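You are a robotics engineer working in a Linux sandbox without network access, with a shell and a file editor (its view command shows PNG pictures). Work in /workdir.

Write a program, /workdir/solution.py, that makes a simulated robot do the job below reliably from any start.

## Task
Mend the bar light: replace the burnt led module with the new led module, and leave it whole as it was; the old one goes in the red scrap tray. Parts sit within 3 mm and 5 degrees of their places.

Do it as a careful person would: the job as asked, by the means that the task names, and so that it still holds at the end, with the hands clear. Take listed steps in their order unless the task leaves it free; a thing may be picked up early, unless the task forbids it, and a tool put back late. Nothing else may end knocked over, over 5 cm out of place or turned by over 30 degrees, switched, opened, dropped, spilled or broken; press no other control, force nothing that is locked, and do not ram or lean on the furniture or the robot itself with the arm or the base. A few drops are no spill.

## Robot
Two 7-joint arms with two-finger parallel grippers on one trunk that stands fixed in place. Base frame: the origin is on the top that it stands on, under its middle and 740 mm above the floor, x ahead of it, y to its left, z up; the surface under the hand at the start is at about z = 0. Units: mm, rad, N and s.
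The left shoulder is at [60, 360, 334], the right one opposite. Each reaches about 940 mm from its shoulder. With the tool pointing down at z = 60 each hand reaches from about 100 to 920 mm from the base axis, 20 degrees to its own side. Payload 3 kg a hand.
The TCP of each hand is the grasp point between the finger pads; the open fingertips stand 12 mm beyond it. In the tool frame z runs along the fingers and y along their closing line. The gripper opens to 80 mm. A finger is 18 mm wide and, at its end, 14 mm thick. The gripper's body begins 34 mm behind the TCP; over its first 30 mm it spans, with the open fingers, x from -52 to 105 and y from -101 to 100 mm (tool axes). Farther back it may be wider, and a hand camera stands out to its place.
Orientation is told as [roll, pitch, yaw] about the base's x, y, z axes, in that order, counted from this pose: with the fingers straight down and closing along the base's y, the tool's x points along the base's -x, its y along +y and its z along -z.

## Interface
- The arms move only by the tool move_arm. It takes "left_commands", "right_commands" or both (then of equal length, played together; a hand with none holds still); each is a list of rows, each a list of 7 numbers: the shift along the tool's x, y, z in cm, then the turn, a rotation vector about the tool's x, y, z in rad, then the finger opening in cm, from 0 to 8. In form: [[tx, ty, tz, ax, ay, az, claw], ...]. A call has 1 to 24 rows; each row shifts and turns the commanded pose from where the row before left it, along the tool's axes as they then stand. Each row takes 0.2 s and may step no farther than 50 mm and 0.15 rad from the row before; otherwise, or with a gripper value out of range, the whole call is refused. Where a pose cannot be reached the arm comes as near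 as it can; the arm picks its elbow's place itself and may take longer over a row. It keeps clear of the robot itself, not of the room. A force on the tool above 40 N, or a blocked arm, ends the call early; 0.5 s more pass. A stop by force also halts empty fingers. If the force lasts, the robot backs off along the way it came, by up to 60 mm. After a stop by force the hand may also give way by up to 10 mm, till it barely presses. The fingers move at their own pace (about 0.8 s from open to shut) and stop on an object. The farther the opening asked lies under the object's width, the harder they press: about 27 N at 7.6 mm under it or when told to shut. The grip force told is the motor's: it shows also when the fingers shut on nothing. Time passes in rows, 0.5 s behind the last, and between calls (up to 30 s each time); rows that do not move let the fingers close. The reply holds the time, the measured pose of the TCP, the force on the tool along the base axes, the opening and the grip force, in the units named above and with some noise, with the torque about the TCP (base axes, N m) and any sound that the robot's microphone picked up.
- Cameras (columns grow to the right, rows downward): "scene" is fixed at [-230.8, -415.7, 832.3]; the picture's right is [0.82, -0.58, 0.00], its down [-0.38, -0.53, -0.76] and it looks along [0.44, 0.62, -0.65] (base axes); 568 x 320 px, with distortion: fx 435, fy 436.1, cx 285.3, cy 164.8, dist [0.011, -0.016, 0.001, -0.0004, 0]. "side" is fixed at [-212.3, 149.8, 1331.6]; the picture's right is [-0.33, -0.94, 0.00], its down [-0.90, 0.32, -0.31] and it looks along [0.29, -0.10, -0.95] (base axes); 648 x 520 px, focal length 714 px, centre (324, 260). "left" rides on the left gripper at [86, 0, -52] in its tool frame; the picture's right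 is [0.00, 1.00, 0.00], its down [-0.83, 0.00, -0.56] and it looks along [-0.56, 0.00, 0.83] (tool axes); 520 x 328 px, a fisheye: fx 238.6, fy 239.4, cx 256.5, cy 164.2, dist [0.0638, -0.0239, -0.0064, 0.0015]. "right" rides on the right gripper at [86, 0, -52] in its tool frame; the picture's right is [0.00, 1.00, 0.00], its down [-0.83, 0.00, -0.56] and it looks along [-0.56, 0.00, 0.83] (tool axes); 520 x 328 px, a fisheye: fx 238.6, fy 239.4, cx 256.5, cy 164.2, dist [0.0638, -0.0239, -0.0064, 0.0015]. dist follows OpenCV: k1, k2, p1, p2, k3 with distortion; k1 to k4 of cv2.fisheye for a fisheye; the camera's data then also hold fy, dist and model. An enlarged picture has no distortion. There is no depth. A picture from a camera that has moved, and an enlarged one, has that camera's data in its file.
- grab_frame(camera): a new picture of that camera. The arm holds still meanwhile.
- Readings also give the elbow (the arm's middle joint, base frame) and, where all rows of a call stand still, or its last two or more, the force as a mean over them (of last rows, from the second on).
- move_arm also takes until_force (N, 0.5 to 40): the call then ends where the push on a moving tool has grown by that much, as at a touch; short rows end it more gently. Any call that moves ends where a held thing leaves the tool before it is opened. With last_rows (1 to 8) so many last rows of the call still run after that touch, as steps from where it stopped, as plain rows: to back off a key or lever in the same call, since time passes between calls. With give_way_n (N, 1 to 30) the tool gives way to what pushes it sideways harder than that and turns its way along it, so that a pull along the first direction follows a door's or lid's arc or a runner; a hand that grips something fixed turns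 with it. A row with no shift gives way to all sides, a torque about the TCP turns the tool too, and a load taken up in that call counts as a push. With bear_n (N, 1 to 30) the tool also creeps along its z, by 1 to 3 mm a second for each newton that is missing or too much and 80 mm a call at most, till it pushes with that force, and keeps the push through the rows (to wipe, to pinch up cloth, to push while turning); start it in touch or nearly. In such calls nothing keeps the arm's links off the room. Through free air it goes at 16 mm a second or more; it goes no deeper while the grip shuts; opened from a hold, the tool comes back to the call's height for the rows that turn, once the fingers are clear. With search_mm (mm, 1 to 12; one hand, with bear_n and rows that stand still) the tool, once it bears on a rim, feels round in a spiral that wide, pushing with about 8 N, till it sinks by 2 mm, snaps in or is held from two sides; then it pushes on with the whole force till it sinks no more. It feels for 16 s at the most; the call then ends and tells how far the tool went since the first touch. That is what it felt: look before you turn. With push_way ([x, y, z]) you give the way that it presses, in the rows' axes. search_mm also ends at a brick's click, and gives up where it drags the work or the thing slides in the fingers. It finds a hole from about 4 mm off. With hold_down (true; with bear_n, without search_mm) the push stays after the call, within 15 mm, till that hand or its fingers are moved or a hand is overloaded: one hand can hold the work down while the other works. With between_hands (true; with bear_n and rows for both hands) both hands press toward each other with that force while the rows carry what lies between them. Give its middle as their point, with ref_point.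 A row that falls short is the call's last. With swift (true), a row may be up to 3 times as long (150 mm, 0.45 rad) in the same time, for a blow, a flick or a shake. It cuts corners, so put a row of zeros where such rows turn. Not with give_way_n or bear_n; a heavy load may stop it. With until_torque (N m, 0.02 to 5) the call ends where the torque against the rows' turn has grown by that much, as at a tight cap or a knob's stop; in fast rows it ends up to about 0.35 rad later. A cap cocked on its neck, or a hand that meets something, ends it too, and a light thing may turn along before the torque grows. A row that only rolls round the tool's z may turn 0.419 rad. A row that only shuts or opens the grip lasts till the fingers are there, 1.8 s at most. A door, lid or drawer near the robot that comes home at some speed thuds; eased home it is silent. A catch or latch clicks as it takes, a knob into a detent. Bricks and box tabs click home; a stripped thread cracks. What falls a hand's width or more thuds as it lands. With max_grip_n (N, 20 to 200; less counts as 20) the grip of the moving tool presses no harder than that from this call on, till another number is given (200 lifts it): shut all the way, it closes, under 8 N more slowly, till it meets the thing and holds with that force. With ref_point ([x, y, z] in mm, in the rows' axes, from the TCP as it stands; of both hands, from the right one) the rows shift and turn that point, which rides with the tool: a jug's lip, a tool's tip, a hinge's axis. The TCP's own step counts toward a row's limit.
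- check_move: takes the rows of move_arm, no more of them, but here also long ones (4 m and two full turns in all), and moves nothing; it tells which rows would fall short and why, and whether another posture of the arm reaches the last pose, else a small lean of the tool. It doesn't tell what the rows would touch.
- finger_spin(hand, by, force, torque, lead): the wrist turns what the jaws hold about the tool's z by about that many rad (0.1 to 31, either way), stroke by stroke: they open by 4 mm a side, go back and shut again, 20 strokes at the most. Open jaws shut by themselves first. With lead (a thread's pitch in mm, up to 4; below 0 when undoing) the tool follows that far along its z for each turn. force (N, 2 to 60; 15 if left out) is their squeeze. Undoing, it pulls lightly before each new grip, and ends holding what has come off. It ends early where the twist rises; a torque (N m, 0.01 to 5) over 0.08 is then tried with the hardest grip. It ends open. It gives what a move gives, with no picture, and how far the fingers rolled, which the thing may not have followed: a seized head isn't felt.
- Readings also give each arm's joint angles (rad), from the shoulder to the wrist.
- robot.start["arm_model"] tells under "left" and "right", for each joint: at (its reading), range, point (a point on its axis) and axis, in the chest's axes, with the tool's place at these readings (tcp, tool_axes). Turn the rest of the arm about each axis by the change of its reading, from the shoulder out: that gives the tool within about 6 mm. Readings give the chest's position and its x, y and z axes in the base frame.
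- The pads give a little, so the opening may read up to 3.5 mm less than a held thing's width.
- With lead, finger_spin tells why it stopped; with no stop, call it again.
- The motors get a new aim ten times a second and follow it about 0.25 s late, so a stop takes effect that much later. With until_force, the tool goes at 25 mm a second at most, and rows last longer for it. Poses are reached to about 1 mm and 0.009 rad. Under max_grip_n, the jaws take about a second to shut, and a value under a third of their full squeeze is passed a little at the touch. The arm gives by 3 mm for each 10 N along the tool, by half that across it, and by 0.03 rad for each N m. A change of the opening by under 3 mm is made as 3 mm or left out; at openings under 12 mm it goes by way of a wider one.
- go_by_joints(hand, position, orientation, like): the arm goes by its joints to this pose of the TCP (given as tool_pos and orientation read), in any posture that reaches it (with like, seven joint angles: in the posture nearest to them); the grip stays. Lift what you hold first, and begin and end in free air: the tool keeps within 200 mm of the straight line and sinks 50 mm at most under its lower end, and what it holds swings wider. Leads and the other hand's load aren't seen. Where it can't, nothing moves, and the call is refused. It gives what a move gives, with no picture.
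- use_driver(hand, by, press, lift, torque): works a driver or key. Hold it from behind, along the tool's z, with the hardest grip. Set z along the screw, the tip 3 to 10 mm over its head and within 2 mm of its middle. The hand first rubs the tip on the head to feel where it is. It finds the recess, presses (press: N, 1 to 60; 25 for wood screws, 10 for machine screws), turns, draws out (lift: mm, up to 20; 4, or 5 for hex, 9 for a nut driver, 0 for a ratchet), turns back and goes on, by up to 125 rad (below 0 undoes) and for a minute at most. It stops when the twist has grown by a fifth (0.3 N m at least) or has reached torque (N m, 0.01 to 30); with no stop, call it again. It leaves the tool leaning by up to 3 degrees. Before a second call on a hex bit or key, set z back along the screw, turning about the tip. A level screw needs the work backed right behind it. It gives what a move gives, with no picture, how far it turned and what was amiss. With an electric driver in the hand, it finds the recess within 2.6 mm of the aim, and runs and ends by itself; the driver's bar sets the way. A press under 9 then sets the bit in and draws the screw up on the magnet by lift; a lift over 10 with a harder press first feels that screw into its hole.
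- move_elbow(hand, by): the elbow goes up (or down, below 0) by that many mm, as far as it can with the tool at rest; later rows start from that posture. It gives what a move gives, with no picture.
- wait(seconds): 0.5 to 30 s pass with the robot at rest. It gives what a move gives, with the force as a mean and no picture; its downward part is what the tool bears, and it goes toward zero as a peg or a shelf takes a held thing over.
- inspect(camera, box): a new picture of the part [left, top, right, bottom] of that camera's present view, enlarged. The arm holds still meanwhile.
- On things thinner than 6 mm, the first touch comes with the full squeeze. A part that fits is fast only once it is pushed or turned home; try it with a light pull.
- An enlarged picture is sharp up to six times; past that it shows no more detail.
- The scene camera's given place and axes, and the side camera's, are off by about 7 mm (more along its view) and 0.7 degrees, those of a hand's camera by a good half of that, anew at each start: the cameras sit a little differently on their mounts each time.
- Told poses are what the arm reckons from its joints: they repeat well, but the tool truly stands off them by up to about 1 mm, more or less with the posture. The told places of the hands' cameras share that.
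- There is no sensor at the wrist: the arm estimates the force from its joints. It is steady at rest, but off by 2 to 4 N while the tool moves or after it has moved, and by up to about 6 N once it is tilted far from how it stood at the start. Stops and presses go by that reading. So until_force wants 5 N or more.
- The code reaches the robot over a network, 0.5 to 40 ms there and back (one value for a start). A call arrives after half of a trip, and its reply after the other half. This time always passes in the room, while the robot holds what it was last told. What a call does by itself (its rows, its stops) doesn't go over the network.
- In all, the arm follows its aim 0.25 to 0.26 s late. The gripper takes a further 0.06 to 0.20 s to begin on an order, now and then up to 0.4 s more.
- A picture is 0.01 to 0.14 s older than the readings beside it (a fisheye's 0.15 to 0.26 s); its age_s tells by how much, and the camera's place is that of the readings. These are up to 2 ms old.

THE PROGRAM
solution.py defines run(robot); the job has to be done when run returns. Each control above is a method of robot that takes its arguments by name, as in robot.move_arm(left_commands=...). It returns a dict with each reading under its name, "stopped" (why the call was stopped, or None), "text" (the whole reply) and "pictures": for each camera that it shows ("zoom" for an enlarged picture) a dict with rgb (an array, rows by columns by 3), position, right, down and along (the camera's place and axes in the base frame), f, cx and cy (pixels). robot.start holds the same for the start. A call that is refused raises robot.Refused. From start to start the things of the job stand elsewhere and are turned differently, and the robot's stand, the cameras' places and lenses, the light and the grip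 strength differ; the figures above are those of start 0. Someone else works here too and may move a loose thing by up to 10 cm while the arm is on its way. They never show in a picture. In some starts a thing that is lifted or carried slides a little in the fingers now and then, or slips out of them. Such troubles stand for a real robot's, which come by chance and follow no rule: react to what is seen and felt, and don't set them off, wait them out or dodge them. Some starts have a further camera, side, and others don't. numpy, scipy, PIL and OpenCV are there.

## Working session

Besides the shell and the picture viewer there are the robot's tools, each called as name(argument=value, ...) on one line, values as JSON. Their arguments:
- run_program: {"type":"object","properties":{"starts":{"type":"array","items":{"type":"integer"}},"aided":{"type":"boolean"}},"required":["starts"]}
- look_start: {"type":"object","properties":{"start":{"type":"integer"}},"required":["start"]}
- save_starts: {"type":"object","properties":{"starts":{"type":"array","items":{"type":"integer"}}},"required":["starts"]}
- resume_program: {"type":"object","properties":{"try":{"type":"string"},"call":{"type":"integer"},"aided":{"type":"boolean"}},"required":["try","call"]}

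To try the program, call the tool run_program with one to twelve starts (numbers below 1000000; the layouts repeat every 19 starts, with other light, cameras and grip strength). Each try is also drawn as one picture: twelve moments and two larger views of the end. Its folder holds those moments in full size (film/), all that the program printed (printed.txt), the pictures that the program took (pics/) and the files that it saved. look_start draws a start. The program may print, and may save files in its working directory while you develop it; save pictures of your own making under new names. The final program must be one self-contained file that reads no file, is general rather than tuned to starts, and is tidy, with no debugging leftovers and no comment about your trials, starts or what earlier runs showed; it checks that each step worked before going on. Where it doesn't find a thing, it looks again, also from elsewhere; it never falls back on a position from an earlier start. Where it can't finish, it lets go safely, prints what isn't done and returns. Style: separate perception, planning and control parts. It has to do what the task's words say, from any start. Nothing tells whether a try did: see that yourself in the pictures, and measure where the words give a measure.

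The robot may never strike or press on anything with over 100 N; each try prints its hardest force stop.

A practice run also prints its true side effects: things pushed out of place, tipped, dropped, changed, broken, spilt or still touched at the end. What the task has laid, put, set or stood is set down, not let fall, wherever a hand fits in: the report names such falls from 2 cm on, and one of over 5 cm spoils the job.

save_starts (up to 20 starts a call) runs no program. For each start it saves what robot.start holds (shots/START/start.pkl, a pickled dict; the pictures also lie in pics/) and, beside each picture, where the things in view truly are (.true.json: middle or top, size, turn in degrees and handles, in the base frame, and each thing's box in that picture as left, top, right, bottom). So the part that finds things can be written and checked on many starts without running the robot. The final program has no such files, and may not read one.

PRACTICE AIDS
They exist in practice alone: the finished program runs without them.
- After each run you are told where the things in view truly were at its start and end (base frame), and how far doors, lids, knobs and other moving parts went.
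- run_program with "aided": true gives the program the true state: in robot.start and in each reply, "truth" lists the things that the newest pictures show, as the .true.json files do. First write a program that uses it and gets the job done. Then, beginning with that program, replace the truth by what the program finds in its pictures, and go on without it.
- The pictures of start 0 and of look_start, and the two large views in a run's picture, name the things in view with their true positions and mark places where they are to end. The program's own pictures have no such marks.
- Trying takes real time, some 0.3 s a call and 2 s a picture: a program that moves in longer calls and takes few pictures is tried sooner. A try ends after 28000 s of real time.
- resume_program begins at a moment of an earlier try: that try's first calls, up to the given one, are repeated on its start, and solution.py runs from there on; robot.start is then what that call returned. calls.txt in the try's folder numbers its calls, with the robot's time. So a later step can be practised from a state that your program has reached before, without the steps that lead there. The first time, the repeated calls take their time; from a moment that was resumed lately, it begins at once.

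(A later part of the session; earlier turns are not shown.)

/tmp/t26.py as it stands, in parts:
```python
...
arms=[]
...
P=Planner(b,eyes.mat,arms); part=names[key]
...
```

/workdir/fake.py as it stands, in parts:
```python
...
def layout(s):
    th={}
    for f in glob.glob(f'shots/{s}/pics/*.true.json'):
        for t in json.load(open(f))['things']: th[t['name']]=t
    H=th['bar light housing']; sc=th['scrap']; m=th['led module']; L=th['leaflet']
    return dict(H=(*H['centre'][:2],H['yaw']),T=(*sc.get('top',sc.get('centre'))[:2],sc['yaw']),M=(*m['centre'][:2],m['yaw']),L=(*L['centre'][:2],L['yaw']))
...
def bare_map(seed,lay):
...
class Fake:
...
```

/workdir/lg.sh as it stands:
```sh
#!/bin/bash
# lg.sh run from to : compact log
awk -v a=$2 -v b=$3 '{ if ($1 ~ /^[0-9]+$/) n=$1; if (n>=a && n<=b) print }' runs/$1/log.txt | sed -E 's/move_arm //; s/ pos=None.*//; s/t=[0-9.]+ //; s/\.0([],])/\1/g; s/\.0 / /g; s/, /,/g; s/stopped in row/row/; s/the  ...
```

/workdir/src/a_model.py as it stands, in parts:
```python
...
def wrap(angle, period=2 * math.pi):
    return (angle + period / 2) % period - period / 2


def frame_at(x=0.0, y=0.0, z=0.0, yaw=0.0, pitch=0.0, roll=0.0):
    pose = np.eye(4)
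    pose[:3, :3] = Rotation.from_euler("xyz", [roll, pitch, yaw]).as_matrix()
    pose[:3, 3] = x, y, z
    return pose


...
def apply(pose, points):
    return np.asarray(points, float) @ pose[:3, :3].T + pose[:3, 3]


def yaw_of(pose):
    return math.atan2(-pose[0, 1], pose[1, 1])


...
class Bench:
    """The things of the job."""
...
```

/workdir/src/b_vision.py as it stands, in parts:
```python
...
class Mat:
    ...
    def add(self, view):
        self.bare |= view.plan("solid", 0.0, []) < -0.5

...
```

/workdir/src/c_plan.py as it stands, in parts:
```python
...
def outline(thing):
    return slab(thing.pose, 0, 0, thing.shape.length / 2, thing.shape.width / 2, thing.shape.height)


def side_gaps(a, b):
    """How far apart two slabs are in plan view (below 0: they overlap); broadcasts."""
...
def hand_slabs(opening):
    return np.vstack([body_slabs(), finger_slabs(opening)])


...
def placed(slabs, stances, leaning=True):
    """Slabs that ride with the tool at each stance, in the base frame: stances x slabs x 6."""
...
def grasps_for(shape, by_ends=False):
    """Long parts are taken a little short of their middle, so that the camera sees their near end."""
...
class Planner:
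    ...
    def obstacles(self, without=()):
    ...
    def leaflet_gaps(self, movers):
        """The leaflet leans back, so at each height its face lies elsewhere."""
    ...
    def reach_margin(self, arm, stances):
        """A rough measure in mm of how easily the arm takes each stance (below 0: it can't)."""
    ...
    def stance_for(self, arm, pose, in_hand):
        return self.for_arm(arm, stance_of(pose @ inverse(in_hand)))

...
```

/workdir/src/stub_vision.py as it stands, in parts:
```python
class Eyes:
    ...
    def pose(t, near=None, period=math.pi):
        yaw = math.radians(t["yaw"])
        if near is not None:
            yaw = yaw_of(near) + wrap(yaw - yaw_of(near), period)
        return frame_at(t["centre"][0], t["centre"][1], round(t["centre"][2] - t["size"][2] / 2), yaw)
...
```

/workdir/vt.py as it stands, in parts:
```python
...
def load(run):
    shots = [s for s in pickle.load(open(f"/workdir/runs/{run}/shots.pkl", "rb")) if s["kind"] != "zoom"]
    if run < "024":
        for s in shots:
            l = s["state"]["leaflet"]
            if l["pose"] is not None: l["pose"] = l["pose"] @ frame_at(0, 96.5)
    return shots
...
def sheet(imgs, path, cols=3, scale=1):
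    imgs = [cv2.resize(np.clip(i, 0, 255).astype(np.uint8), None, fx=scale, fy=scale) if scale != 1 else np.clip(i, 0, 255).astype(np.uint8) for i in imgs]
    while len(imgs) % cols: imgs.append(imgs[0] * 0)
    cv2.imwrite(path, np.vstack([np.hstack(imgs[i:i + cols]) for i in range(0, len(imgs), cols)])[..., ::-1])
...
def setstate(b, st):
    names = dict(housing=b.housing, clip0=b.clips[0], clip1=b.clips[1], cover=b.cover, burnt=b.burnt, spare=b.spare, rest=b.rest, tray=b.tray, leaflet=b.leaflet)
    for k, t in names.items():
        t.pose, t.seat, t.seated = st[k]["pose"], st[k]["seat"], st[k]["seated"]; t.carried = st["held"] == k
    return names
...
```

run_program(starts=[62,65,68,39,44,75], aided=true)

```text
start 62: the program ran to its end; ended at 379 s after 284 calls; force stops 0; side effects: none; picture: runs/037_start62/film.png
truly, at the start (base frame, mm): bar light housing middle [209.0, -60.0, 26.0], turned -83.0 degrees; led module middle [241.0, 233.0, 17.0], turned -51.0 degrees; glare frame middle [209.0, -60.0, 25.0], turned -83.0 degrees; opal diffuser middle [209.0, -60.0, 36.0], turned -83.0 degrees; end clip middle [197.0, 42.0, 52.0], turned -83.0 degrees; end clip middle [222.0, -163.0, 52.0], turned -83.0 degrees; scrap top [230.0, -290.0, 4.0], turned -90.0 degrees; price list book middle [500.0, -410.0, 8.0], turned -94.0 degrees; leaflet middle [427.0, 25.0, 133.0], turned -94.0 degrees; red scrap tray middle [230.0, -290.0, 15.0], turned -90.0 degrees; black antistatic tote middle [500.0, 440.0, 28.0], turned -91.0 degrees; module rest middle [241.0, 233.0, 6.0], turned 39.0 degrees
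truly, at the end (base frame, mm): bar light housing middle [209.0, -60.0, 26.0], turned -83.0 degrees; led module middle [208.0, -60.0, 21.0], turned -83.0 degrees; glare frame middle [209.0, -60.0, 25.0], turned -83.0 degrees; opal diffuser middle [209.0, -60.0, 36.0], turned -83.0 degrees; end clip middle [196.0, 42.0, 52.0], turned -83.0 degrees; end clip middle [221.0, -162.0, 52.0], turned -83.0 degrees; burnt led module middle [227.0, -256.0, 9.0], turned -144.0 degrees; scrap top [230.0, -290.0, 4.0], turned -90.0 degrees; cream tape roll middle [300.0, -700.0, 24.0], turned -90.0 degrees; boxed spare lens middle [140.0, -825.0, 20.0], turned -84.0 degrees; boxed suction cups middle [220.0, -940.0, 17.0], turned -87.0 degrees; black antistatic tote middle [500.0, -780.0, 28.0], turned -85.0 degrees; price list book middle [500.0, 810.0, 8.0], turned -96.0 degrees
#47 pick left end clip g0/0.0/0.0; aside
#67 pick left end clip g0/3.1/0.0; aside
#87 pick right cover g-18/3.1/0.0; aside
#116 pick left burnt module g0/0.0/0.0; scrap
  DROP burnt module at [ 232. -290.   43.] []
Setback: the burnt module slipped out of the fingers
#137 hunt burnt module
#155 pick right new module g0/3.1/0.0; seat
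#183 pick right cover g-18/3.1/0.0; seat
  DROP cover at [228.  96.  60.] []
Setback: the cover slipped out of the fingers
#198 hunt cover
#206 pick right cover g-18/3.1/0.0; seat
#226 pick left end clip g0/0.0/0.0; seat
#258 pick left end clip g0/3.1/0.0; seat
UNDONE: []
calls 284 checks 56 failed 0 pics 55 t 379.5 real 310 cpu 31

start 65: the program ran to its end; ended at 513 s after 381 calls; force stops 0; side effects: none; picture: runs/037_start65/film.png
truly, at the start (base frame, mm): bar light housing middle [142.0, 20.0, 26.0], turned -59.0 degrees; led module middle [270.0, 117.0, 17.0], turned -73.0 degrees; glare frame middle [142.0, 20.0, 25.0], turned -59.0 degrees; opal diffuser middle [142.0, 20.0, 36.0], turned -59.0 degrees; end clip middle [88.0, 108.0, 52.0], turned -59.0 degrees; end clip middle [195.0, -68.0, 52.0], turned -59.0 degrees; scrap top [230.0, -290.0, 4.0], turned -90.0 degrees; leaflet middle [447.0, -16.0, 133.0], turned -95.0 degrees; price list book middle [500.0, -410.0, 8.0], turned -94.0 degrees; black antistatic tote middle [500.0, 440.0, 28.0], turned -91.0 degrees; red scrap tray middle [230.0, -290.0, 15.0], turned -90.0 degrees
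truly, at the end (base frame, mm): bar light housing middle [161.0, 31.0, 26.0], turned -58.0 degrees; led module middle [130.0, 82.0, 21.0], turned -58.0 degrees; led module middle [161.0, 31.0, 21.0], turned -58.0 degrees; led module middle [193.0, -20.0, 21.0], turned -58.0 degrees; glare frame middle [162.0, 31.0, 25.0], turned -58.0 degrees; opal diffuser middle [162.0, 31.0, 36.0], turned -58.0 degrees; end clip middle [107.0, 118.0, 52.0], turned -58.0 degrees; end clip middle [215.0, -57.0, 52.0], turned -58.0 degrees; burnt led module middle [234.0, -282.0, 9.0], turned -150.0 degrees; scrap top [230.0, -290.0, 4.0], turned -90.0 degrees; cream tape roll middle [300.0, -700.0, 24.0], turned -90.0 degrees; boxed spare lens middle [140.0, -825.0, 20.0], turned -84.0 degrees; boxed suction cups middle [220.0, -940.0, 17.0], turned -87.0 degrees; black antistatic tote middle [500.0, -780.0, 28.0], turned -85.0 degrees; price list book middle [500.0, 810.0, 8.0], turned -96.0 degrees
#64 pick right end clip g0/3.1/0.0; aside
#84 pick right end clip g0/0.0/0.0; aside
#103 pick right cover g-18/3.1/0.0; aside
#125 pick left burnt module g0/0.0/0.0; scrap
#151 pick left new module g0/0.0/0.0; seat
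  DROP new module at [197.  59.  54.] []
Setback: the new module slipped out of the fingers
#166 hunt new module
#174 pick left new module g0/-1.6/0.0; aside*
#194 pick left new module g0/0.0/0.0; seat
#215 pick right cover g-18/3.1/0.0; seat
#241 pick right end clip g0/3.1/0.0; seat
  DROP end clip at [207. -15.  79.] []
Setback: the end clip slipped out of the fingers
#255 hunt end clip
#263 pick right end clip g0/-1.6/-0.12; aside*
#283 pick right end clip g0/3.1/0.0; seat
#305 pick right end clip g0/0.0/0.0; Setback: the end clip was not where it had been
#308 pick right end clip g0/0.0/0.0; seat
  DROP end clip at [154. 139.  98.] []
Setback: the end clip slipped out of the fingers
#322 hunt end clip
#330 pick right end clip g0/3.1/-0.3; aside*
#350 pick right end clip g0/0.0/0.0; seat
UNDONE: []
calls 381 checks 71 failed 0 pics 76 t 513.2 real 459 cpu 52

start 68: the program ran to its end; ended at 603 s after 438 calls; force stops 0; side effects: none; picture: runs/037_start68/film.png
truly, at the start (base frame, mm): bar light housing middle [194.0, -51.0, 26.0], turned -159.0 degrees; led module middle [269.0, 101.0, 17.0], turned -98.0 degrees; glare frame middle [194.0, -51.0, 25.0], turned -159.0 degrees; opal diffuser middle [194.0, -51.0, 36.0], turned -159.0 degrees; end clip middle [290.0, -14.0, 52.0], turned -159.0 degrees; end clip middle [98.0, -88.0, 52.0], turned -159.0 degrees; scrap top [230.0, -340.0, 4.0], turned -90.0 degrees; leaflet middle [458.0, 23.0, 133.0], turned -94.0 degrees; red scrap tray middle [230.0, -340.0, 15.0], turned -90.0 degrees; price list book middle [500.0, -460.0, 8.0], turned -94.0 degrees; module rest middle [269.0, 101.0, 6.0], turned -8.0 degrees
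truly, at the end (base frame, mm): bar light housing middle [195.0, -16.0, 26.0], turned -159.0 degrees; led module middle [251.0, 6.0, 21.0], turned -158.0 degrees; led module middle [195.0, -16.0, 21.0], turned -159.0 degrees; led module middle [139.0, -38.0, 21.0], turned -158.0 degrees; glare frame middle [196.0, -139.0, 22.0], turned -129.0 degrees; opal diffuser middle [222.0, -150.0, 16.0], turned -136.0 degrees; end clip middle [298.0, -99.0, 8.0], turned -158.0 degrees; end clip middle [145.0, -125.0, 8.0], turned -133.0 degrees; burnt led module middle [238.0, -340.0, 9.0], turned 0.0 degrees; scrap top [230.0, -340.0, 4.0], turned -90.0 degrees; cream tape roll middle [300.0, -750.0, 24.0], turned -90.0 degrees; boxed spare lens middle [140.0, -875.0, 20.0], turned -84.0 degrees; black antistatic tote middle [500.0, -830.0, 28.0], turned -85.0 degrees; price list book middle [500.0, 760.0, 8.0], turned -96.0 degrees
r g-28/0.0/0.0; Setback: the cover was not where it had been
#238 pick right cover g-28/0.0/0.0; Setback: the fingers did not get hold of the cover
#245 hunt cover
#253 pick right cover g-28/3.1/0.0; Setback: the cover was not where it had been
#256 pick right cover g-28/3.1/0.0; Setback: the fingers did not get hold of the cover
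#262 hunt cover
#270 pick right cover g-18/3.1/0.0; Setback: the cover was not where it had been
#273 pick right cover g-18/3.1/0.0; Setback: the fingers did not get hold of the cover
#279 hunt cover
#299 pick left cover g-18/0.0/0.0; Setback: the cover was not where it had been
#307 pick left cover g-18/0.0/0.0; Setback: the cover was not where it had been
#310 pick right cover g-18/3.1/-0.15; Setback: the cover was not where it had been
#318 pick right cover g-18/0.0/0.0; Setback: the cover was not where it had been
#325 pick right cover g-18/0.0/0.0; Setback: the fingers did not get hold of the cover
#331 hunt cover
#339 pick right cover g-18/3.1/-0.15; Setback: the fingers did not get hold of the cover
#345 hunt cover
#353 pick right cover g-38/3.1/0.0; Setback: the cover was not where it had been
#356 pick right cover g-38/3.1/0.0; Setback: the cover was not where it had been
#359 pick right cover g-38/3.1/0.0; Setback: the fingers did not get hold of the cover
#365 hunt cover
#373 pick right cover g-18/0.0/-0.15; Setback: the cover was not where it had been
#376 pick right cover g-28/3.1/0.0; Setback: the cover was not where it had been
#380 pick right cover g-18/0.0/-0.15; Setback: the cover was not where it had been
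#384 pick right cover g-28/3.1/0.0; Setback: the cover was not where it had been
#388 pick right cover g-18/0.0/-0.15; Setback: the cover was not where it had been
#392 pick right cover g-28/3.1/0.0; Setback: the cover was not where it had been
#396 pick right cover g-18/0.0/-0.15; Setback: the cover was not where it had been
#400 pick right cover g-28/3.1/0.0; Setback: the cover was not where it had been
#405 pick right cover g-18/0.0/-0.15; Setback: the cover was not where it had been
#409 pick right cover g-18/0.0/-0.15; Setback: the fingers did not get hold of the cover
#415 hunt cover
#423 pick right cover g-38/0.0/0.0; Setback: the cover was not where it had been
#426 pick right cover g-38/0.0/0.0; Setback: the fingers did not get hold of the cover
UNDONE: ['the cover is not fitted', 'the end clip is not fitted', 'the end clip is not fitted']
calls 438 checks 110 failed 0 pics 94 t 602.6 real 514 cpu 109

start 39: the program ran to its end; ended at 445 s after 306 calls; force stops 0; side effects: none; picture: runs/037_start39/film.png
truly, at the start (base frame, mm): bar light housing middle [159.0, -108.0, 26.0], turned -45.0 degrees; led module middle [143.0, 205.0, 17.0], turned -75.0 degrees; glare frame middle [159.0, -108.0, 25.0], turned -45.0 degrees; opal diffuser middle [159.0, -108.0, 36.0], turned -45.0 degrees; end clip middle [85.0, -36.0, 52.0], turned -45.0 degrees; end clip middle [232.0, -181.0, 52.0], turned -45.0 degrees; scrap top [230.0, -390.0, 4.0], turned -90.0 degrees; leaflet middle [447.0, -38.0, 133.0], turned -103.0 degrees; price list book middle [500.0, -510.0, 8.0], turned -94.0 degrees; red scrap tray middle [230.0, -390.0, 15.0], turned -90.0 degrees; cream tape roll middle [300.0, -800.0, 24.0], turned -90.0 degrees
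truly, at the end (base frame, mm): bar light housing middle [142.0, -135.0, 26.0], turned -44.0 degrees; led module middle [142.0, -135.0, 21.0], turned -44.0 degrees; glare frame middle [142.0, -136.0, 25.0], turned -44.0 degrees; opal diffuser middle [142.0, -136.0, 36.0], turned -44.0 degrees; end clip middle [207.0, 69.0, 8.0], turned -45.0 degrees; end clip middle [263.0, -127.0, 8.0], turned -40.0 degrees; burnt led module middle [243.0, -398.0, 9.0], turned 179.0 degrees; scrap top [230.0, -390.0, 4.0], turned -90.0 degrees; cream tape roll middle [300.0, -800.0, 24.0], turned -90.0 degrees; price list book middle [500.0, 710.0, 8.0], turned -96.0 degrees; boxed spare lens middle [140.0, -925.0, 20.0], turned -84.0 degrees; black antistatic tote middle [500.0, -880.0, 28.0], turned -85.0 degrees
#47 pick left end clip g0/0.0/0.0; aside
  DROP end clip at [274. -72.  60.] []
Setback: the end clip slipped out of the fingers
#63 hunt end clip
#71 pick right end clip g0/0.0/0.0; aside
  DROP end clip at [227.  95.  47.] []
Setback: the end clip slipped out of the fingers
#92 hunt end clip
#100 pick left cover g-18/0.0/0.0; aside
  DROP cover at [265.  21.  66.] []
Setback: the cover slipped out of the fingers
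#119 hunt cover
#130 pick left burnt module g0/0.0/0.0; scrap
#151 pick right new module g0/3.1/-0.12; aside*
#179 pick left new module g0/0.0/0.0; seat
#203 pick left cover g-18/0.0/0.0; seat
Setback: neither arm could move the end clip
#228 hunt end clip
Setback: neither arm could move the end clip
#249 hunt end clip
Setback: neither arm could move the end clip
#260 hunt end clip
Setback: neither arm could move the end clip
#271 hunt end clip
Setback: neither arm could move the end clip
#282 hunt end clip
Setback: neither arm could move the end clip
#293 hunt end clip
Setback: neither arm could move the end clip
UNDONE: ['the end clip is not fitted', 'the end clip is not fitted']
calls 306 checks 67 failed 0 pics 58 t 444.8 real 336 cpu 39

start 44: the program ran to its end; ended at 1114 s after 701 calls; force stops 0; side effects: none; picture: runs/037_start44/film.png
truly, at the start (base frame, mm): bar light housing middle [158.0, 179.0, 26.0], turned -136.0 degrees; led module middle [281.0, 372.0, 17.0], turned -65.0 degrees; glare frame middle [158.0, 179.0, 25.0], turned -136.0 degrees; opal diffuser middle [158.0, 179.0, 36.0], turned -136.0 degrees; end clip middle [232.0, 251.0, 52.0], turned -136.0 degrees; end clip middle [85.0, 107.0, 52.0], turned -136.0 degrees; scrap top [225.0, -39.0, 4.0], turned 137.0 degrees; black antistatic tote middle [500.0, 540.0, 28.0], turned -91.0 degrees; leaflet middle [456.0, 49.0, 133.0], turned -88.0 degrees; module rest middle [281.0, 372.0, 6.0], turned 25.0 degrees
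truly, at the end (base frame, mm): bar light housing middle [171.0, 170.0, 26.0], turned -136.0 degrees; led module middle [215.0, 212.0, 21.0], turned -136.0 degrees; led module middle [294.0, 160.0, 5.0], turned -54.0 degrees; led module middle [128.0, 128.0, 21.0], turned -136.0 degrees; glare frame middle [307.0, -265.0, 9.0], turned 15.0 degrees; opal diffuser middle [307.0, -264.0, 20.0], turned 15.0 degrees; end clip middle [271.0, 60.0, 8.0], turned -135.0 degrees; end clip middle [165.0, 55.0, 8.0], turned -98.0 degrees; burnt led module middle [269.0, 129.0, 13.0], turned 134.0 degrees; scrap top [225.0, -39.0, 4.0], turned 137.0 degrees; module rest middle [281.0, 372.0, 6.0], turned 25.0 degrees; leaflet middle [456.0, 49.0, 133.0], turned -88.0 degrees; black antistatic tote middle [500.0, 540.0, 28.0], turned -91.0 degrees; boxed suction cups middle [220.0, -840.0, 17.0], turned -87.0 degrees; cream tape roll middle [300.0, -600.0, 24.0], turned -90.0 degrees; boxed spare lens middle [140.0, -725.0, 20.0], turned -84.0 degrees
where it had been
#393 pick left burnt module g0/3.1/0.0; #396 hunt burnt module
Setback: the burnt module was not where it had been
Setback: neither arm could move the burnt module
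#420 hunt burnt module
#448 pick right burnt module g0/0.0/0.0; #452 hunt burnt module
Setback: the burnt module was not where it had been
#478 pick right new module g0/3.1/0.0; aside
  DROP new module at [271. 144.  40.] [('led modul', [294.0, 160.0, 5.0], -54.0, 180), ('end clip', [165.0, 55.0, 8.0], -98.0, 180), ('burnt led', [269.0, 129.0, 13.0], 134.0, 90)]
Setback: the new module slipped out of the fingers
#494 hunt burnt module
#509 hunt new module
Setback: the new module was not found
#570 hunt new module
Setback: the new module was not found
#631 hunt new module
Setback: the new module was not found
#692 hunt new module
Traceback (most recent call last):
  File "solution.py", line 2186, in run
    MAIN(job)
    ~~~~^^^^^
  File "solution.py", line 2220, in MAIN
    _MAIN(job)
    ~~~~~^^^^^
  File "solution.py", line 2195, in MAIN
    job.mend(); job.leave(); print("UNDONE:", job.left_undone())
    ~~~~~~~~^^
  File "solution.py", line 2073, in mend
    if bumps == MAX_BUMPS or MAX_IMPASSES in self.impasses.values() or self.step():
                                                                       ~~~~~~~~~^^
  File "solution.py", line 2055, in step
    self.hunt(thing)
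    ~~~~~~~~~^^^^^^^
  File "solution.py", line 2183, in wrapped
    return _f(*a)
  File "solution.py", line 1744, in hunt
    for view in self.views_from(arm, stances):
                ~~~~~~~~~~~~~~~^^^^^^^^^^^^^^
  File "solution.py", line 1699, in views_from
    self.go(arm, stance, settle=2)
    ~~~~~~~^^^^^^^^^^^^^^^^^^^^^^^
  File "solution.py", line 1661, in go
    path = self.planner.route(arm, goal, then)
  File "solution.py", line 1122, in route
    refused = [] if path is None else arm.refused_stances(path + list(then))
                                      ~~~~~~~~~~~~~~~~~~~^^^^^^^^^^^^^^^^^^^
  File "solution.py", line 1525, in refused_stances
    text = self.robot.check_move(**{self.name + "_commands": self._rows(stances)})["text"]
           ~~~~~~~~~~~~~~~~~~~~~^^^^^^^^^^^^^^^^^^^^^^^^^^^^^^^^^^^^^^^^^^^^^^^^^^
  File "solution.py", line 2138, in call
    if self.n > 700 or self.failed > 150: raise SystemError("too long")
                                          ^^^^^^^^^^^^^^^^^^^^^^^^^^^^^
SystemError: too long
calls 701 checks 218 failed 42 pics 166 t 1113.8 real 1002 cpu 339

start 75: the program ran to its end; ended at 1004 s after 701 calls; force stops 0; side effects: none; picture: runs/037_start75/film.png
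truly, at the start (base frame, mm): bar light housing middle [180.0, 36.0, 26.0], turned -72.0 degrees; led module middle [138.0, 233.0, 17.0], turned -85.0 degrees; glare frame middle [180.0, 36.0, 25.0], turned -72.0 degrees; opal diffuser middle [180.0, 36.0, 36.0], turned -72.0 degrees; end clip middle [148.0, 134.0, 52.0], turned -72.0 degrees; end clip middle [212.0, -62.0, 52.0], turned -72.0 degrees; scrap top [177.0, -172.0, 4.0], turned -24.0 degrees; leaflet middle [437.0, -19.0, 133.0], turned -100.0 degrees; black antistatic tote middle [500.0, 440.0, 28.0], turned -91.0 degrees; red scrap tray middle [177.0, -172.0, 15.0], turned -24.0 degrees; price list book middle [500.0, -410.0, 8.0], turned -94.0 degrees
truly, at the end (base frame, mm): bar light housing middle [179.0, 36.0, 26.0], turned -72.0 degrees; led module middle [138.0, 233.0, 17.0], turned -85.0 degrees; glare frame middle [179.0, 36.0, 25.0], turned -72.0 degrees; opal diffuser middle [179.0, 36.0, 36.0], turned -72.0 degrees; end clip middle [147.0, 134.0, 52.0], turned -72.0 degrees; end clip middle [273.0, -85.0, 16.0], turned 60.0 degrees; scrap top [177.0, -172.0, 4.0], turned -24.0 degrees; leaflet middle [437.0, -19.0, 133.0], turned -100.0 degrees; red scrap tray middle [177.0, -172.0, 15.0], turned -24.0 degrees; module rest middle [138.0, 233.0, 6.0], turned 5.0 degrees; cream tape roll middle [300.0, -700.0, 24.0], turned -90.0 degrees; boxed spare lens middle [140.0, -825.0, 20.0], turned -84.0 degrees; boxed suction cups middle [220.0, -940.0, 17.0], turned -87.0 degrees; black antistatic tote middle [500.0, -780.0, 28.0], turned -85.0 degrees
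#48 pick left end clip g0/0.0/0.0; aside
  DROP end clip at [243. -34.  74.] [('end clip', [273.0, -85.0, 16.0], 60.0, 90)]
Setback: the end clip slipped out of the fingers
#64 hunt end clip
Setback: the end clip was not found
#129 hunt end clip
Setback: the end clip was not found
#191 hunt end clip
Setback: the end clip was not found
#254 hunt end clip
Setback: the end clip was not found
#316 hunt end clip
Setback: the end clip was not found
#379 hunt end clip
Setback: the end clip was not found
#441 hunt end clip
Setback: the end clip was not found
#504 hunt end clip
Setback: the end clip was not found
#566 hunt end clip
Setback: the end clip was not found
#629 hunt end clip
Setback: the end clip was not found
#691 hunt end clip
Traceback (most recent call last):
  File "solution.py", line 2186, in run
    MAIN(job)
    ~~~~^^^^^
  File "solution.py", line 2220, in MAIN
    _MAIN(job)
    ~~~~~^^^^^
  File "solution.py", line 2195, in MAIN
    job.mend(); job.leave(); print("UNDONE:", job.left_undone())
    ~~~~~~~~^^
  File "solution.py", line 2073, in mend
    if bumps == MAX_BUMPS or MAX_IMPASSES in self.impasses.values() or self.step():
                                                                       ~~~~~~~~~^^
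  File "solution.py", line 2055, in step
    self.hunt(thing)
    ~~~~~~~~~^^^^^^^
  File "solution.py", line 2183, in wrapped
    return _f(*a)
  File "solution.py", line 1744, in hunt
    for view in self.views_from(arm, stances):
                ~~~~~~~~~~~~~~~^^^^^^^^^^^^^^
  File "solution.py", line 1699, in views_from
    self.go(arm, stance, settle=2)
    ~~~~~~~^^^^^^^^^^^^^^^^^^^^^^^
  File "solution.py", line 1664, in go
    arm.follow(path, settle=settle)
    ~~~~~~~~~~^^^^^^^^^^^^^^^^^^^^^
  File "solution.py", line 1570, in follow
    arrived = self._send(leg[start:start + MAX_ROWS])
  File "solution.py", line 1485, in _send
    reply = self.robot.move_arm(**{self.name + "_commands": self._rows(stances)}, **options)
  File "solution.py", line 2218, in move_arm
    return plain(**kw)
  File "solution.py", line 2138, in call
    if self.n > 700 or self.failed > 150: raise SystemError("too long")
                                          ^^^^^^^^^^^^^^^^^^^^^^^^^^^^^
SystemError: too long
calls 701 checks 211 failed 0 pics 198 t 1002.2 real 923 cpu 283
```

```bash
cd /workdir && grep -n "make_room" runs/037_start39/log.txt | cut -c1-200 | head -20; W=330 ./lg.sh 037_start39 44 47 | grep "^     " | grep -v trim | tail -1; W=330 ./lg.sh 037_start39 218 228 | grep "^     " | grep -v trim | tail -1; python3 /tmp/t26.py 037_start39 clip0 | head -3;  grep -c move_elbow runs/037_*/log.txt; grep -h move_elbow -B1 runs/037_start62/log.txt | cut -c1-220
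```

```text
330:237 t=331.9 move_arm left make_room/grip/go/follow/move_arm pos=[159.4, -109.5, 68.1] o=[0.002, -0.002, -0.777] F=[2.3, 0.4, 1.3] open=59.5 j=[1.1, 0.3, 0.2, 2.4, -0.2, 0.4, 0.7]   
332:238 t=331.9 grab_frame left make_room/grip/look pos=None o=None F=None open=None j=[]   
334:239 t=332.9 move_arm left make_room/grip/follow/move_arm pos=[160.4, -110.7, 64.2] o=[0.002, -0.002, -0.779] F=[2.2, 0.5, 0.7] open=59.5 j=[1.2, 0.4, 0.2, 2.4, -0.2, 0.4, 0.7]   
336:240 t=336.9 move_arm left make_room/grip/lower/move_arm pos=[160.9, -110.3, 31.4] o=[0.002, -0.002, -0.779] F=[2.5, 0.1, 0.1] open=59.5 j=[1.2, 0.4, 0.1, 2.4, -0.2, 0.3, 0.7]   
337:241 t=339.0 move_arm left make_room/grip/close/set_claw/move_arm pos=[160.9, -110.3, 31.5] o=[0.002, -0.002, -0.777] F=[2.3, 0.1, 0.3] open=43.8 j=[1.2, 0.4, 0.1, 2.4, -0.2, 0.3, 0.7]   
338:242 t=339.9 move_arm left make_room/grip/close/set_claw/move_arm pos=[160.9, -110.3, 31.5] o=[0.002, -0.002, -0.777] F=[2.5, -0.1, 0.1] open=43.5 j=[1.2, 0.4, 0.1, 2.4, -0.2, 0.3, 0.7]   
339:243 t=342.7 move_arm left make_room/follow/move_arm pos=[144.0, -138.0, 31.9] o=[0.004, -0.002, -0.777] F=[3.3, 3.1, 0.3] open=43.5 j=[1.2, 0.5, 0.1, 2.3, -0.2, 0.3, 0.8]   
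340:244 t=343.8 move_arm left make_room/back_off/set_claw/move_arm pos=[144.0, -138.1, 31.6] o=[0.002, -0.002, -0.777] F=[3.0, 1.5, 0.0] open=59.5 j=[1.2, 0.5, 0.1, 2.3, -0.2, 0.3, 0.8]   
341:245 t=345.9 move_arm left make_room/back_off/follow/move_arm pos=[144.3, -137.9, 68.5] o=[0.002, -0.002, -0.777] F=[1.7, 0.2, -1.3] open=59.5 j=[1.2, 0.4, 0.2, 2.4, -0.2, 0.4, 0.8]   
343:246 t=345.9 grab_frame left make_room/look pos=None o=None F=None open=None j=[]   
      bar light [159,-108,26] -45 0; led modul [143,205,17] -75 0; glare fra [159,-108,25] -45 0; opal diff [159,-108,36] -45 0; end clip [85,-36,52] -45 0; end clip [232,-181,52] -45 0; module re [143,205,6] 15 0; red scrap [230,-390,15] -90 0
      bar light [159,-108,26] -45 0; led modul [159,-108,21] -44 0; glare fra [159,-108,25] -44 0; opal diff [159,-108,36] -44 0; end clip [207,69,8] -45 0; end clip [263,-127,8] -40 0; burnt led [243,-398,9] 179 0; module re [143,205,6] 15 0; red scrap [230,-390,15] -90 0
[('housing', array([ 143., -137.,    0.]), False), ('clip0', array([ 262., -128.,    0.]), False), ('clip1', array([208.,  69.,   0.]), False), ('cover', array([ 143., -137.,   16.]), True), ('burnt', array([ 242., -399.,    4.]), False), ('spare', array([ 143., -137.,   16.]), True), ('rest', array([ 143., -137.,    4.]), False), ('tray', array([ 234., -390.,    0.]), False), ('leaflet', array([448., -39.,   0.]), False)]
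right 0 0.0 margin -8.0 reach 32.0 
right 0 3.1 margin -12.2 reach 32.0 
runs/037_start39/log.txt:2
runs/037_start44/log.txt:6
runs/037_start62/log.txt:2
runs/037_start65/log.txt:2
runs/037_start68/log.txt:5
runs/037_start75/log.txt:0
== pick ['right', 'new module', 'g0/3.1/0.0']
156 t=212.0 move_elbow left pick/grip/engage/park/withdraw/go/lift_elbow pos=[243.4, -245.4, 129.9] o=[-0.002, -0.001, -2.873] F=[-0.7, 0.2, 0.8] open=42.1 j=[0.9, 0.6, 0.4, 1.9, -0.3, 0.8, -1.4]   OUT OF REACH
--
      bar light [209.0, -60.0, 26.0] -83.0 0; led modul [209.0, -60.0, 21.0] -83.0 0; glare fra [209.0, -60.0, 25.0] -83.0 0; opal diff [209.0, -60.0, 36.0] -83.0 0; end clip [139.0, -108.0, 8.0] -165.0 0; end clip [224.
246 t=333.3 move_elbow left place/approach/sight/views/go/lift_elbow pos=[223.7, -180.6, 82.7] o=[0.002, -0.005, -1.445] F=[-1.3, 1.0, 1.1] open=43.7 j=[0.9, 0.5, 0.4, 2.2, -0.3, 0.5, 0.1]   OUT OF REACH
```

```bash
cd /workdir && for r in 031_start31 032_start31 031_start56; do echo "=== $r"; for n in $(grep "left the tool" runs/$r/log.txt | cut -d' ' -f1); do awk -v a=$((n-4)) -v b=$((n+7)) '{ if ($1 ~ /^[0-9]+$/) n=$1; if (n>=a && n<=b) print }' runs/$r/log.txt | grep -v "trim\|^==" | sed -E 's/move_arm //; s/ pos=None.*//; s/ o=\[[^]]*\]//; s/ F=\[[^]]*\]//; s/\.0([],])/\1/g; s/\.0 / /g; s/, /,/g; s/; the commanded pose.*//; s/module re.*//; s/led modul[^;]*; //g; s/opal[^;]*; //' | cut -c1-210; echo; done; done
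```

```text
=== 031_start31
=== 032_start31
55 t=75.8 left pick/follow pos=[297,149.9,71.7] open=43.6   
56 t=77.1 left pick/follow pos=[297,149.7,83] open=43.6   
57 t=77.1 grab_frame left pick/look
      bar light [293,253,26] -88 0; glare fra [293,253,25] -88 0; end clip [289,356,52] -88 0; end clip [297,151,77] -88 0; 
59 t=79.7 left place/approach/views/go/follow pos=[319.5,54.2,61.1] open=0 stopped in row 8 (left hand): the held thing left the tool
60 t=80.6 left place/approach/views/go/follow/_check_hold/release/set_claw pos=[319.5,54.2,61] open=60.1   
62 t=81.6 left hunt/rise/go/follow pos=[319.1,54.5,109.7] open=60.1   
64 t=83 left hunt/go/follow pos=[303,63.2,169.9] open=60.1   
65 t=83 grab_frame left hunt/look
      bar light [293,253,26] -88 0; glare fra [293,253,25] -88 0; end clip [289,356,52] -88 0; end clip [313,77,8] -44 0; 

81 t=109.5 right pick/follow pos=[290.7,356.5,72.4] open=43.6   
82 t=110.8 right pick/follow pos=[290.6,356.3,83.7] open=43.6   
83 t=110.8 grab_frame right pick/look
      bar light [294,254,26] -88 0; glare fra [294,254,25] -88 0; end clip [290,357,77] -88 0; end clip [313,77,8] -44 0; 
85 t=114.4 right place/approach/views/go/follow pos=[366,324.2,39.8] open=0 stopped in row 14 (right hand): the held thing left the tool
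86 t=115.4 right place/approach/views/go/follow/_check_hold/release/set_claw pos=[366,324.4,40] open=59.5   
88 t=116.3 right hunt/rise/go/follow pos=[366,324,109.4] open=59.5   
90 t=117.7 right hunt/go/follow pos=[334.6,323.9,169.9] open=59.5   
91 t=117.7 grab_frame right hunt/look
      bar light [294,254,26] -88 0; glare fra [294,254,25] -88 0; end clip [361,328,8] -175 0; end clip [313,77,8] -44 0; 

=== 031_start56
```

```bash
cd /workdir && for r in 031_start31 031_start56 016_start16 016_start15 016_start10 016_start9 016_start3 016_start1; do echo "=== $r"; grep -n "_check_hold\|left the tool" runs/$r/log.txt | cut -c1-220 | head -3; done; for r in 031_start31 031_start56; do n=$(grep "_check_hold" runs/$r/log.txt | head -1| cut -d' ' -f1);  awk -v a=$((n-6)) -v b=$((n+7)) '{ if ($1 ~ /^[0-9]+$/) n=$1; if (n>=a && n<=b) print }' runs/$r/log.txt | grep -v "trim\|^==" | sed -E 's/move_arm //; s/ pos=None.*//; s/ o=\[[^]]*\]//; s/ F=\[[^]]*\]//; s/\.0([],])/\1/g; s/\.0 / /g; s/, /,/g; s/; the commanded pose.*//; s/module re.*//; s/led modul[^;]*; //g; s/opal[^;]*; //' | cut -c1-210; echo; done
```

```text
=== 031_start31
164:162 t=194.2 move_arm right put_away/place/approach/views/go/follow/_check_hold/release/set_claw pos=[209.4, 122.5, 56.7] o=[0.002, 0.021, 0.291] F=[0.7, -1.5, 8.2] open=59.7   
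=== 031_start56
183:172 t=242.3 move_arm right pick/follow/_check_hold/release/set_claw pos=[307.1, 335.1, 30.0] o=[0.0, -0.004, 2.353] F=[-0.7, -0.7, -2.3] open=59.7   
=== 016_start16
=== 016_start15
=== 016_start10
=== 016_start9
=== 016_start3
215:199 t=259.8 move_arm left pick/follow pos=[281.6, -168.1, 30.1] o=[-0.004, -0.119, -1.571] F=[-1.4, 0.2, 0.5] open=5.5 stopped in row 1 (left hand): the held thing left the tool; the commanded pose is now the measure
=== 016_start1
157 t=187.4 right put_away/place/approach/views/go/follow pos=[309.3,-95.6,44.1] open=43.9 stopped in row 7 (right hand): the force on the tool passed its limit at 42 N (the readings are from after the stop)
159 t=188.7 right put_away/place/approach/views/go/follow pos=[301.7,-74.6,39.7] open=43.9 stopped in row 3 (right hand): the force on the tool passed its limit at 49 N (the readings are from after the stop)
161 t=192.6 right put_away/place/approach/views/go/follow pos=[210.3,125.9,59.3] open=5.2 stopped in row 12 (right hand): the force on the tool passed its limit at 43 N (the readings are from after the stop)
162 t=194.2 right put_away/place/approach/views/go/follow/_check_hold/release/set_claw pos=[209.4,122.5,56.7] open=59.7   
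164 t=195.1 right hunt/rise/go/follow pos=[209.2,121.4,104.1] open=60.1   
166 t=197.3 right hunt/go/follow pos=[271.1,210.5,165.7] open=60.1   
167 t=197.3 grab_frame right hunt/look
      bar light [143,51,26] -133 0; glare fra [134,60,29] -132 21; end clip [244,134,16] -130 90; end clip [380,-238,8] -169 0; 
169 t=200.6 right hunt/go/follow pos=[318.6,210.5,166.1] open=60.1   

166 t=231 grab_frame right pick/grip/look
      bar light [180,34,26] -72 0; glare fra [294,349,9] -45 0; end clip [282,229,8] -45 0; end clip [284,0,8] 1 0; burnt led [178,-173,9] -114 0; 
167 t=232.1 right pick/grip/follow pos=[307.2,334.9,48.3] open=60.5   
168 t=236 right pick/grip/lower pos=[306.7,335.1,16.2] open=60.5   
169 t=237.7 right pick/grip/close/set_claw pos=[306.6,335.1,16.1] open=43.7   
170 t=238.6 right pick/grip/close/set_claw pos=[306.6,335.2,16.1] open=43.7   
171 t=240.7 right pick/follow pos=[307.2,335.4,30.4] open=37.4   
172 t=242.3 right pick/follow/_check_hold/release/set_claw pos=[307.1,335.1,30] open=59.7   
174 t=243.4 right hunt/rise/go/follow pos=[307.4,335.2,110.5] open=59.7   
176 t=244.8 right hunt/go/follow pos=[320.8,321.7,170.6] open=59.7   
177 t=244.8 grab_frame right hunt/look
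      bar light [180,34,26] -72 0; glare fra [292,345,9] -47 0; end clip [282,229,8] -45 0; end clip [284,0,8] 1 0; burnt led [178,-173,9] -114 0; 
179 t=247.8 right hunt/tell_height/go/follow pos=[314,350.5,130.5] open=59.7   
```

```bash
cd /workdir && cat > /tmp/t41.py <<'EOF'
src41=open('/tmp/t26.py').read().split("for arm in arms:\n    for g")[0]
exec(src41)
b.rest.pose=None
arm=arms[0]
for g in grasps_for(part.shape,True):
    if g.shift==0 or g.lean==0:
        o=P.stance_for(arm,part.pose,g.in_hand); mv=placed(hand_slabs(g.opening),o); fx=P.obstacles([part]); a=mv[:,:,None,:]
        G=np.maximum(side_gaps(a,fx),a[...,5]-fx[:,5])[0]
        print(g.shift,round(g.turn,1),g.lean,"leaflet %.1f"%P.leaflet_gaps(mv).min(),"things %.1f"%G.min(),np.unravel_index(G.argmin(),G.shape),"reach",[round(P.reach_margin(x,P.stance_for(x,part.pose,g.in_hand))[0]) for x in arms])
EOF
python3 /tmp/t41.py 037_start39 clip0 | sed 's/np.int64//g' | tail -n +2
```

```text
0 0.0 0.0 leaflet 2.2 things -4.0 ((0), (2)) reach [32, 107]
0 3.1 0.0 leaflet -8.2 things -4.0 ((0), (2)) reach [32, 83]
0 0.0 -0.12 leaflet 8.0 things -5.3 ((0), (2)) reach [28, 107]
0 3.1 -0.12 leaflet -19.8 things -6.5 ((0), (2)) reach [34, 80]
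0 0.0 -0.2 leaflet 11.4 things -2.6 ((0), (2)) reach [23, 107]
0 3.1 -0.2 leaflet -27.1 things -8.4 ((0), (2)) reach [36, 79]
0 0.0 -0.3 leaflet 15.1 things -3.1 ((0), (1)) reach [17, 107]
0 3.1 -0.3 leaflet -40.2 things -11.1 ((0), (2)) reach [42, 78]
0 1.6 0.0 leaflet -14.4 things 7.0 ((2), (2)) reach [32, -14]
0 -1.6 0.0 leaflet -14.4 things 13.0 ((1), (10)) reach [32, 136]
-8 1.6 0.0 leaflet -10.7 things 7.0 ((2), (2)) reach [25, -15]
-8 -1.6 0.0 leaflet -18.0 things 21.0 ((1), (10)) reach [32, 143]
8 1.6 0.0 leaflet -18.0 things 7.0 ((2), (2)) reach [39, -12]
8 -1.6 0.0 leaflet -10.7 things 10.0 ((1), (1)) reach [25, 128]
0 1.6 -0.12 leaflet -13.8 things 1.7 ((2), (2)) reach [11, -18]
0 -1.6 -0.12 leaflet -17.5 things 18.1 ((1), (10)) reach [32, 145]
0 1.6 -0.2 leaflet -13.5 things -4.2 ((2), (1)) reach [-2, -20]
0 -1.6 -0.2 leaflet -19.7 things 21.8 ((1), (10)) reach [33, 148]
0 1.6 -0.3 leaflet -13.4 things -14.2 ((2), (10)) reach [-16, -23]
0 -1.6 -0.3 leaflet -26.6 things 26.6 ((1), (10)) reach [33, 151]
```

```bash
cd /workdir && cat > /tmp/t42.py <<'EOF'
exec(open('/workdir/vt.py').read())
import os
seen=set()
for d in sorted(glob.glob('/workdir/runs/0[23]*_start*')):
    run=os.path.basename(d)
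    if not os.path.exists(d+'/shots.pkl') or run[:3] in('034','037') or run<'024': continue
    if 'not where' not in open(d+'/printed.txt').read(): continue
    S=load(run)
    for a,c in zip(S,S[1:]):
        for k in ('housing','clip0','clip1','cover','spare','tray','burnt'):
            p,q=a['state'][k],c['state'][k]
            if p['pose'] is None or q['pose'] is None or p['seated'] or q['seated'] or k in (a['state']['held'],c['state']['held']): continue
            if 'make_room' in c['stack'] or 'survey' in c['stack'] or 'survey' in a['stack']: continue
            dd=np.hypot(*(p['pose']-q['pose'])[:2,3])
            if dd>12:
                b=Bench(); names=setstate(b,c['state']); me=np.array(outline(names[k]))
                gaps={n:round(float(side_gaps(me,np.array(outline(t))))) for n,t in names.items() if n not in(k,'rest') and t.pose is not None and not t.seated and not t.carried}
                print(run,a['n'],k,p['pose'][:2,3].round(),'->',q['pose'][:2,3].round(),'d',round(dd),'turn',round(math.degrees(wrap(yaw_of(q['pose'])-yaw_of(p['pose']),math.pi))),sorted(gaps.items(),key=lambda x:x[1])[:2],a['stack'][-30:])
EOF
python3 /tmp/t42.py
```

```text
024_start19 224 clip1 [307. 216.] -> [270. 291.] d 84 turn 7 [('leaflet', 71), ('housing', 81)] pick/grip/look
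024_start32 239 clip1 [150. 132.] -> [121.  57.] d 80 turn 12 [('housing', 16), ('leaflet', 138)] pick/grip/look
025_start34 144 burnt [234.  60.] -> [256.  60.] d 22 turn 0 [('leaflet', 27), ('housing', 50)] place/confirm/look
031_start36 203 clip0 [ 282. -132.] -> [ 349. -172.] d 79 turn 1 [('leaflet', 49), ('tray', 59)] pick/grip/look
032_start50 207 clip0 [270. -24.] -> [284.  32.] d 58 turn -15 [('leaflet', 79), ('clip1', 83)] pick/grip/look
```

```bash
cd /workdir && cat src/stub_vision.py | head -80; cat > fake2.py <<'EOF'
"""fake with a disturbance before each first pick of a loose part"""
import sys,os
args=sys.argv[1:]; sys.argv=sys.argv[:1]
exec(open('/workdir/fake.py').read().split("if __name__")[0])
grip0=G['Job'].grip
for a in args:
    seed=int(a); L=seed%19; lay=layout(L); f=Fake(L,lay,seed%3-1); rng=np.random.default_rng(seed); done=set(); B=bare_map(L,lay)
    sg=G['side_gaps']; pg=G['point_gaps']
    def sl(t,P=None):
        P=t[1] if P is None else P
        return np.array([P[0,3],P[1,3],yaw_of(P),t[2][0]/2,t[2][1]/2])
    def grip(job,arm,part,grasp):
        if not part.seated and part is not job.bench.housing and id(part) not in done:
            done.add(id(part))
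            t=min(f.th[1:6],key=lambda t:np.linalg.norm(t[1][:3,3]-part.pose[:3,3]))
            for _ in range(200):
                d,h=rng.uniform(50,100),rng.uniform(0,6.28)
                P=frame_at(d*math.cos(h),d*math.sin(h))@t[1]@frame_at(yaw=rng.uniform(-.3,.3)); me=sl(t,P)
                if min(sg(me,sl(o)) for o in f.th if o is not t)>10 and min(pg(me,p)-r for p,r in (((0,0),75),((60,360),105),((60,-360),105)))>0 and 60<P[0,3]<410:
                    t[1]=P; print('MOVED',part.label,P[:2,3].round(),round(math.degrees(yaw_of(P)))); break
        return grip0(job,arm,part,grasp)
    G['Job'].grip=grip
    print('=====',a); G['Mat'].__init__=lambda m,b: m.__dict__.update(bench=b,bare=B); os.chdir('/tmp'); G['run'](f); os.chdir('/workdir'); sys.stdout.flush()
    if f.start and os.environ.get('KEEP'): pickle.dump([(t[0],t[1],t[2]) for t in f.th],open(f'/tmp/end{a}.pkl','wb'))
EOF
(KEEP=1 timeout 560 python3 fake2.py $(seq 100 111) > /tmp/g1.txt 2>&1 & KEEP=1 timeout 560 python3 fake2.py $(seq 112 123) > /tmp/g2.txt 2>&1; wait); cat /tmp/g1.txt /tmp/g2.txt | grep -E "=====|UNDONE|neither|Error" | uniq -c | tr -s ' ' | tr '\n' '|' | sed 's/ 1 =====/\n=/g; s/Setback: neither arm could move the//g'
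```

```text
class Eyes:
    def __init__(self, robot, bench, mat):
        self.robot, self.bench, self.mat = robot, bench, mat
        self.truth = {}
    def look(self, arm):
        reply = self.robot.grab_frame(camera=arm.name)
        return reply["truth"]
    @staticmethod
    def pose(t, near=None, period=math.pi):
        yaw = math.radians(t["yaw"])
        if near is not None:
            yaw = yaw_of(near) + wrap(yaw - yaw_of(near), period)
        return frame_at(t["centre"][0], t["centre"][1], round(t["centre"][2] - t["size"][2] / 2), yaw)
    def cands(self, thing, views):
        b = self.bench
        name = {HOUSING: "bar light housing", CLIP: "end clip", COVER: "glare frame", TRAY: "red scrap tray", LEAFLET: "leaflet",
                MODULE: "burnt led module" if thing is b.burnt else "led module"}[thing.shape]
        c = [t for v in views[::-1] for t in v if t["name"] == name]
        if thing is b.spare and not thing.seated:
            c = [t for t in c if b.housing.pose is None or np.abs(apply(inverse(b.housing.pose), t["centre"])[:2] / [100, 8]).max() > 1 or t["centre"][2] > 23]
        if thing.shape is CLIP:
            other = [k for k in b.clips if k is not thing][0]
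            c = [t for t in c if np.hypot(*(np.array(t["centre"][:2]) - other.pose[:2, 3])) > 12]
        if thing.pose is not None:
            c.sort(key=lambda t: np.hypot(*(np.array(t["centre"][:2]) - thing.pose[:2, 3])))
        return c
    def locate(self, thing, views):
        b = self.bench
        c = self.cands(thing, views)
        if not c:
            return None
        t = c[0]
        if t["tilt"] > 5: print("TILTED", t)
        pose = self.pose(t, thing.pose)
        if thing is b.leaflet:
            pose = self.pose(t, frame_at(yaw=-1.57)); pose[2, 3] = 0
        b.move(thing, pose)
        return type("F", (), dict(doubt=np.zeros(6)))()
    locate_among = locate
    def calibrate(self, arm, views):
        return self.locate(self.bench.housing, views[-1:])
    def measure_hold(self, arm, view):
        part = arm.held
        part.pose = arm.tool @ arm.in_hand
        b = self.bench
        name = {CLIP: "end clip", COVER: "glare frame", MODULE: "burnt led module" if part is b.burnt else "led module"}[part.shape]
        c = sorted([t for t in view if t["name"] == name], key=lambda t: np.linalg.norm(t["centre"] - part.pose[:3, 3]))
        if not c:
            print("held not in truth"); return True
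        t = c[0]
        d = inverse(arm.tool)[:3, :3] @ (np.array(t["centre"]) - apply(part.pose, [0, 0, t["size"][2] / 2]))
        if abs(d).max() > 1.3 or t["tilt"] > 0:
            print("  hold off", part.label, np.round(d, 1), "tilt", t["tilt"])
        if abs(d).max() > 25:
            return False
        d[1] = 0; d[abs(d) < 1] = 0
        arm.in_hand = frame_at(*d) @ arm.in_hand
        return True
    def misses_light(self, view): return False
    def in_seat(self, part, views):
        c = self.cands(part, views) if part is not self.bench.spare else sorted([t for v in views for t in v if t["name"] == "led module"], key=lambda t: np.hypot(*(np.array(t["centre"][:2]) - part.pose[:2, 3])))
        if not c:
            print("seat not in truth"); return True
        d = np.linalg.norm(self.pose(c[0])[:3, 3] - part.pose[:3, 3])
        if d > 1.6: print("  seat off", part.label, round(d, 1))
        return d < 3.5
    def burnt_slot(self, view):
        c = [t for t in view if t["name"] == "burnt led module"]
        if c:
            slot = round(apply(inverse(self.bench.housing.pose), c[0]["centre"])[0] / 60)
            print("slot", slot)
            return slot

= 100| 1 UNDONE: []|
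= 101| 7  new module| 1 UNDONE: ['the new module is not fitted', 'the cover is not fitted', 'the end clip is not fitted', 'the end clip is not fitted']|
= 102| 1  end clip| 1 UNDONE: []|
= 103| 7  cover| 1 UNDONE: ['the cover is not fitted', 'the end clip is not fitted', 'the end clip is not fitted']|
= 104| 1  new module| 7  end clip| 1 UNDONE: ['the end clip is not fitted', 'the end clip is not fitted']|
= 105| 7  cover| 1 UNDONE: ['the cover is not fitted', 'the end clip is not fitted', 'the end clip is not fitted']|
= 106| 7  end clip| 1 UNDONE: ['the end clip is not fitted']|
= 107| 1 UNDONE: []|
= 108| 7  new module| 1 UNDONE: ['the new module is not fitted', 'the cover is not fitted', 'the end clip is not fitted', 'the end clip is not fitted']|
= 109| 7  cover| 1 UNDONE: ['the cover is not fitted', 'the end clip is not fitted', 'the end clip is not fitted']|
= 110| 7  end clip| 1 UNDONE: ['the end clip is not fitted']|
= 111| 7  end clip| 1 UNDONE: ['the end clip is not fitted']|
= 112| 7  cover| 1 UNDONE: ['the cover is not fitted', 'the end clip is not fitted', 'the end clip is not fitted']|
= 113| 1  end clip| 1 UNDONE: []|
= 114| 1  cover| 7  end clip| 1 UNDONE: ['the end clip is not fitted', 'the end clip is not fitted']|
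= 115| 1 UNDONE: []|
= 116| 7  end clip| 1 UNDONE: ['the end clip is not fitted', 'the end clip is not fitted']|
= 117| 1 UNDONE: []|
= 118| 7  cover| 1 UNDONE: ['the cover is not fitted', 'the end clip is not fitted', 'the end clip is not fitted']|
= 119| 1 UNDONE: []|
= 120| 7  end clip| 1 UNDONE: ['the end clip is not fitted', 'the end clip is not fitted']|
= 121| 1 UNDONE: []|
= 122| 7  end clip| 1 UNDONE: ['the end clip is not fitted', 'the end clip is not fitted']|
= 123| 1  cover| 1  end clip| 1 UNDONE: []|
```

```bash
cd /workdir && cat > /tmp/t43.py <<'EOF'
import sys,pickle,re
args=sys.argv[1:]
exec(open('/workdir/vt.py').read())
txt="".join(open(f).read() for f in args)
tiles=[]
for blk in txt.split("===== ")[1:]:
    seed=int(blk.split()[0])
    if "UNDONE: []" in blk or "UNDONE" not in blk: continue
    th=pickle.load(open(f'/tmp/end{seed}.pkl','rb'))
    im=np.full((520,1000,3),255,np.uint8); f=lambda p:(int(500-p[1]),int(470-p[0]))
    for n,P,z in th:
        c=apply(P,np.array([(-1,-1,0),(1,-1,0),(1,1,0),(-1,1,0)])*[z[0]/2,z[1]/2,0])
        col={'end clip':(255,120,0),'glare frame':(0,0,255),'led module':(0,160,0),'red scrap tray':(255,0,0)}.get(n,(0,0,0))
        cv2.polylines(im,[np.array([f(p) for p in c])],True,col,3)
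    for c,r in (((0,0),50),((60,360),80),((60,-360),80)): cv2.circle(im,f(c),r,(120,120,120),2)
    last=re.findall(r"MOVED (.*)",blk)[-1]
    cv2.putText(im,f"{seed} {last}",(250,510),0,1,(0,0,0),2); tiles.append(im)
sheet(tiles,"/workdir/v/a.png",4,0.42)
EOF
python3 /tmp/t43.py /tmp/g1.txt /tmp/g2.txt; grep -c MOVED /tmp/g1.txt /tmp/g2.txt
```

```text
/tmp/g1.txt:35
/tmp/g2.txt:40
```

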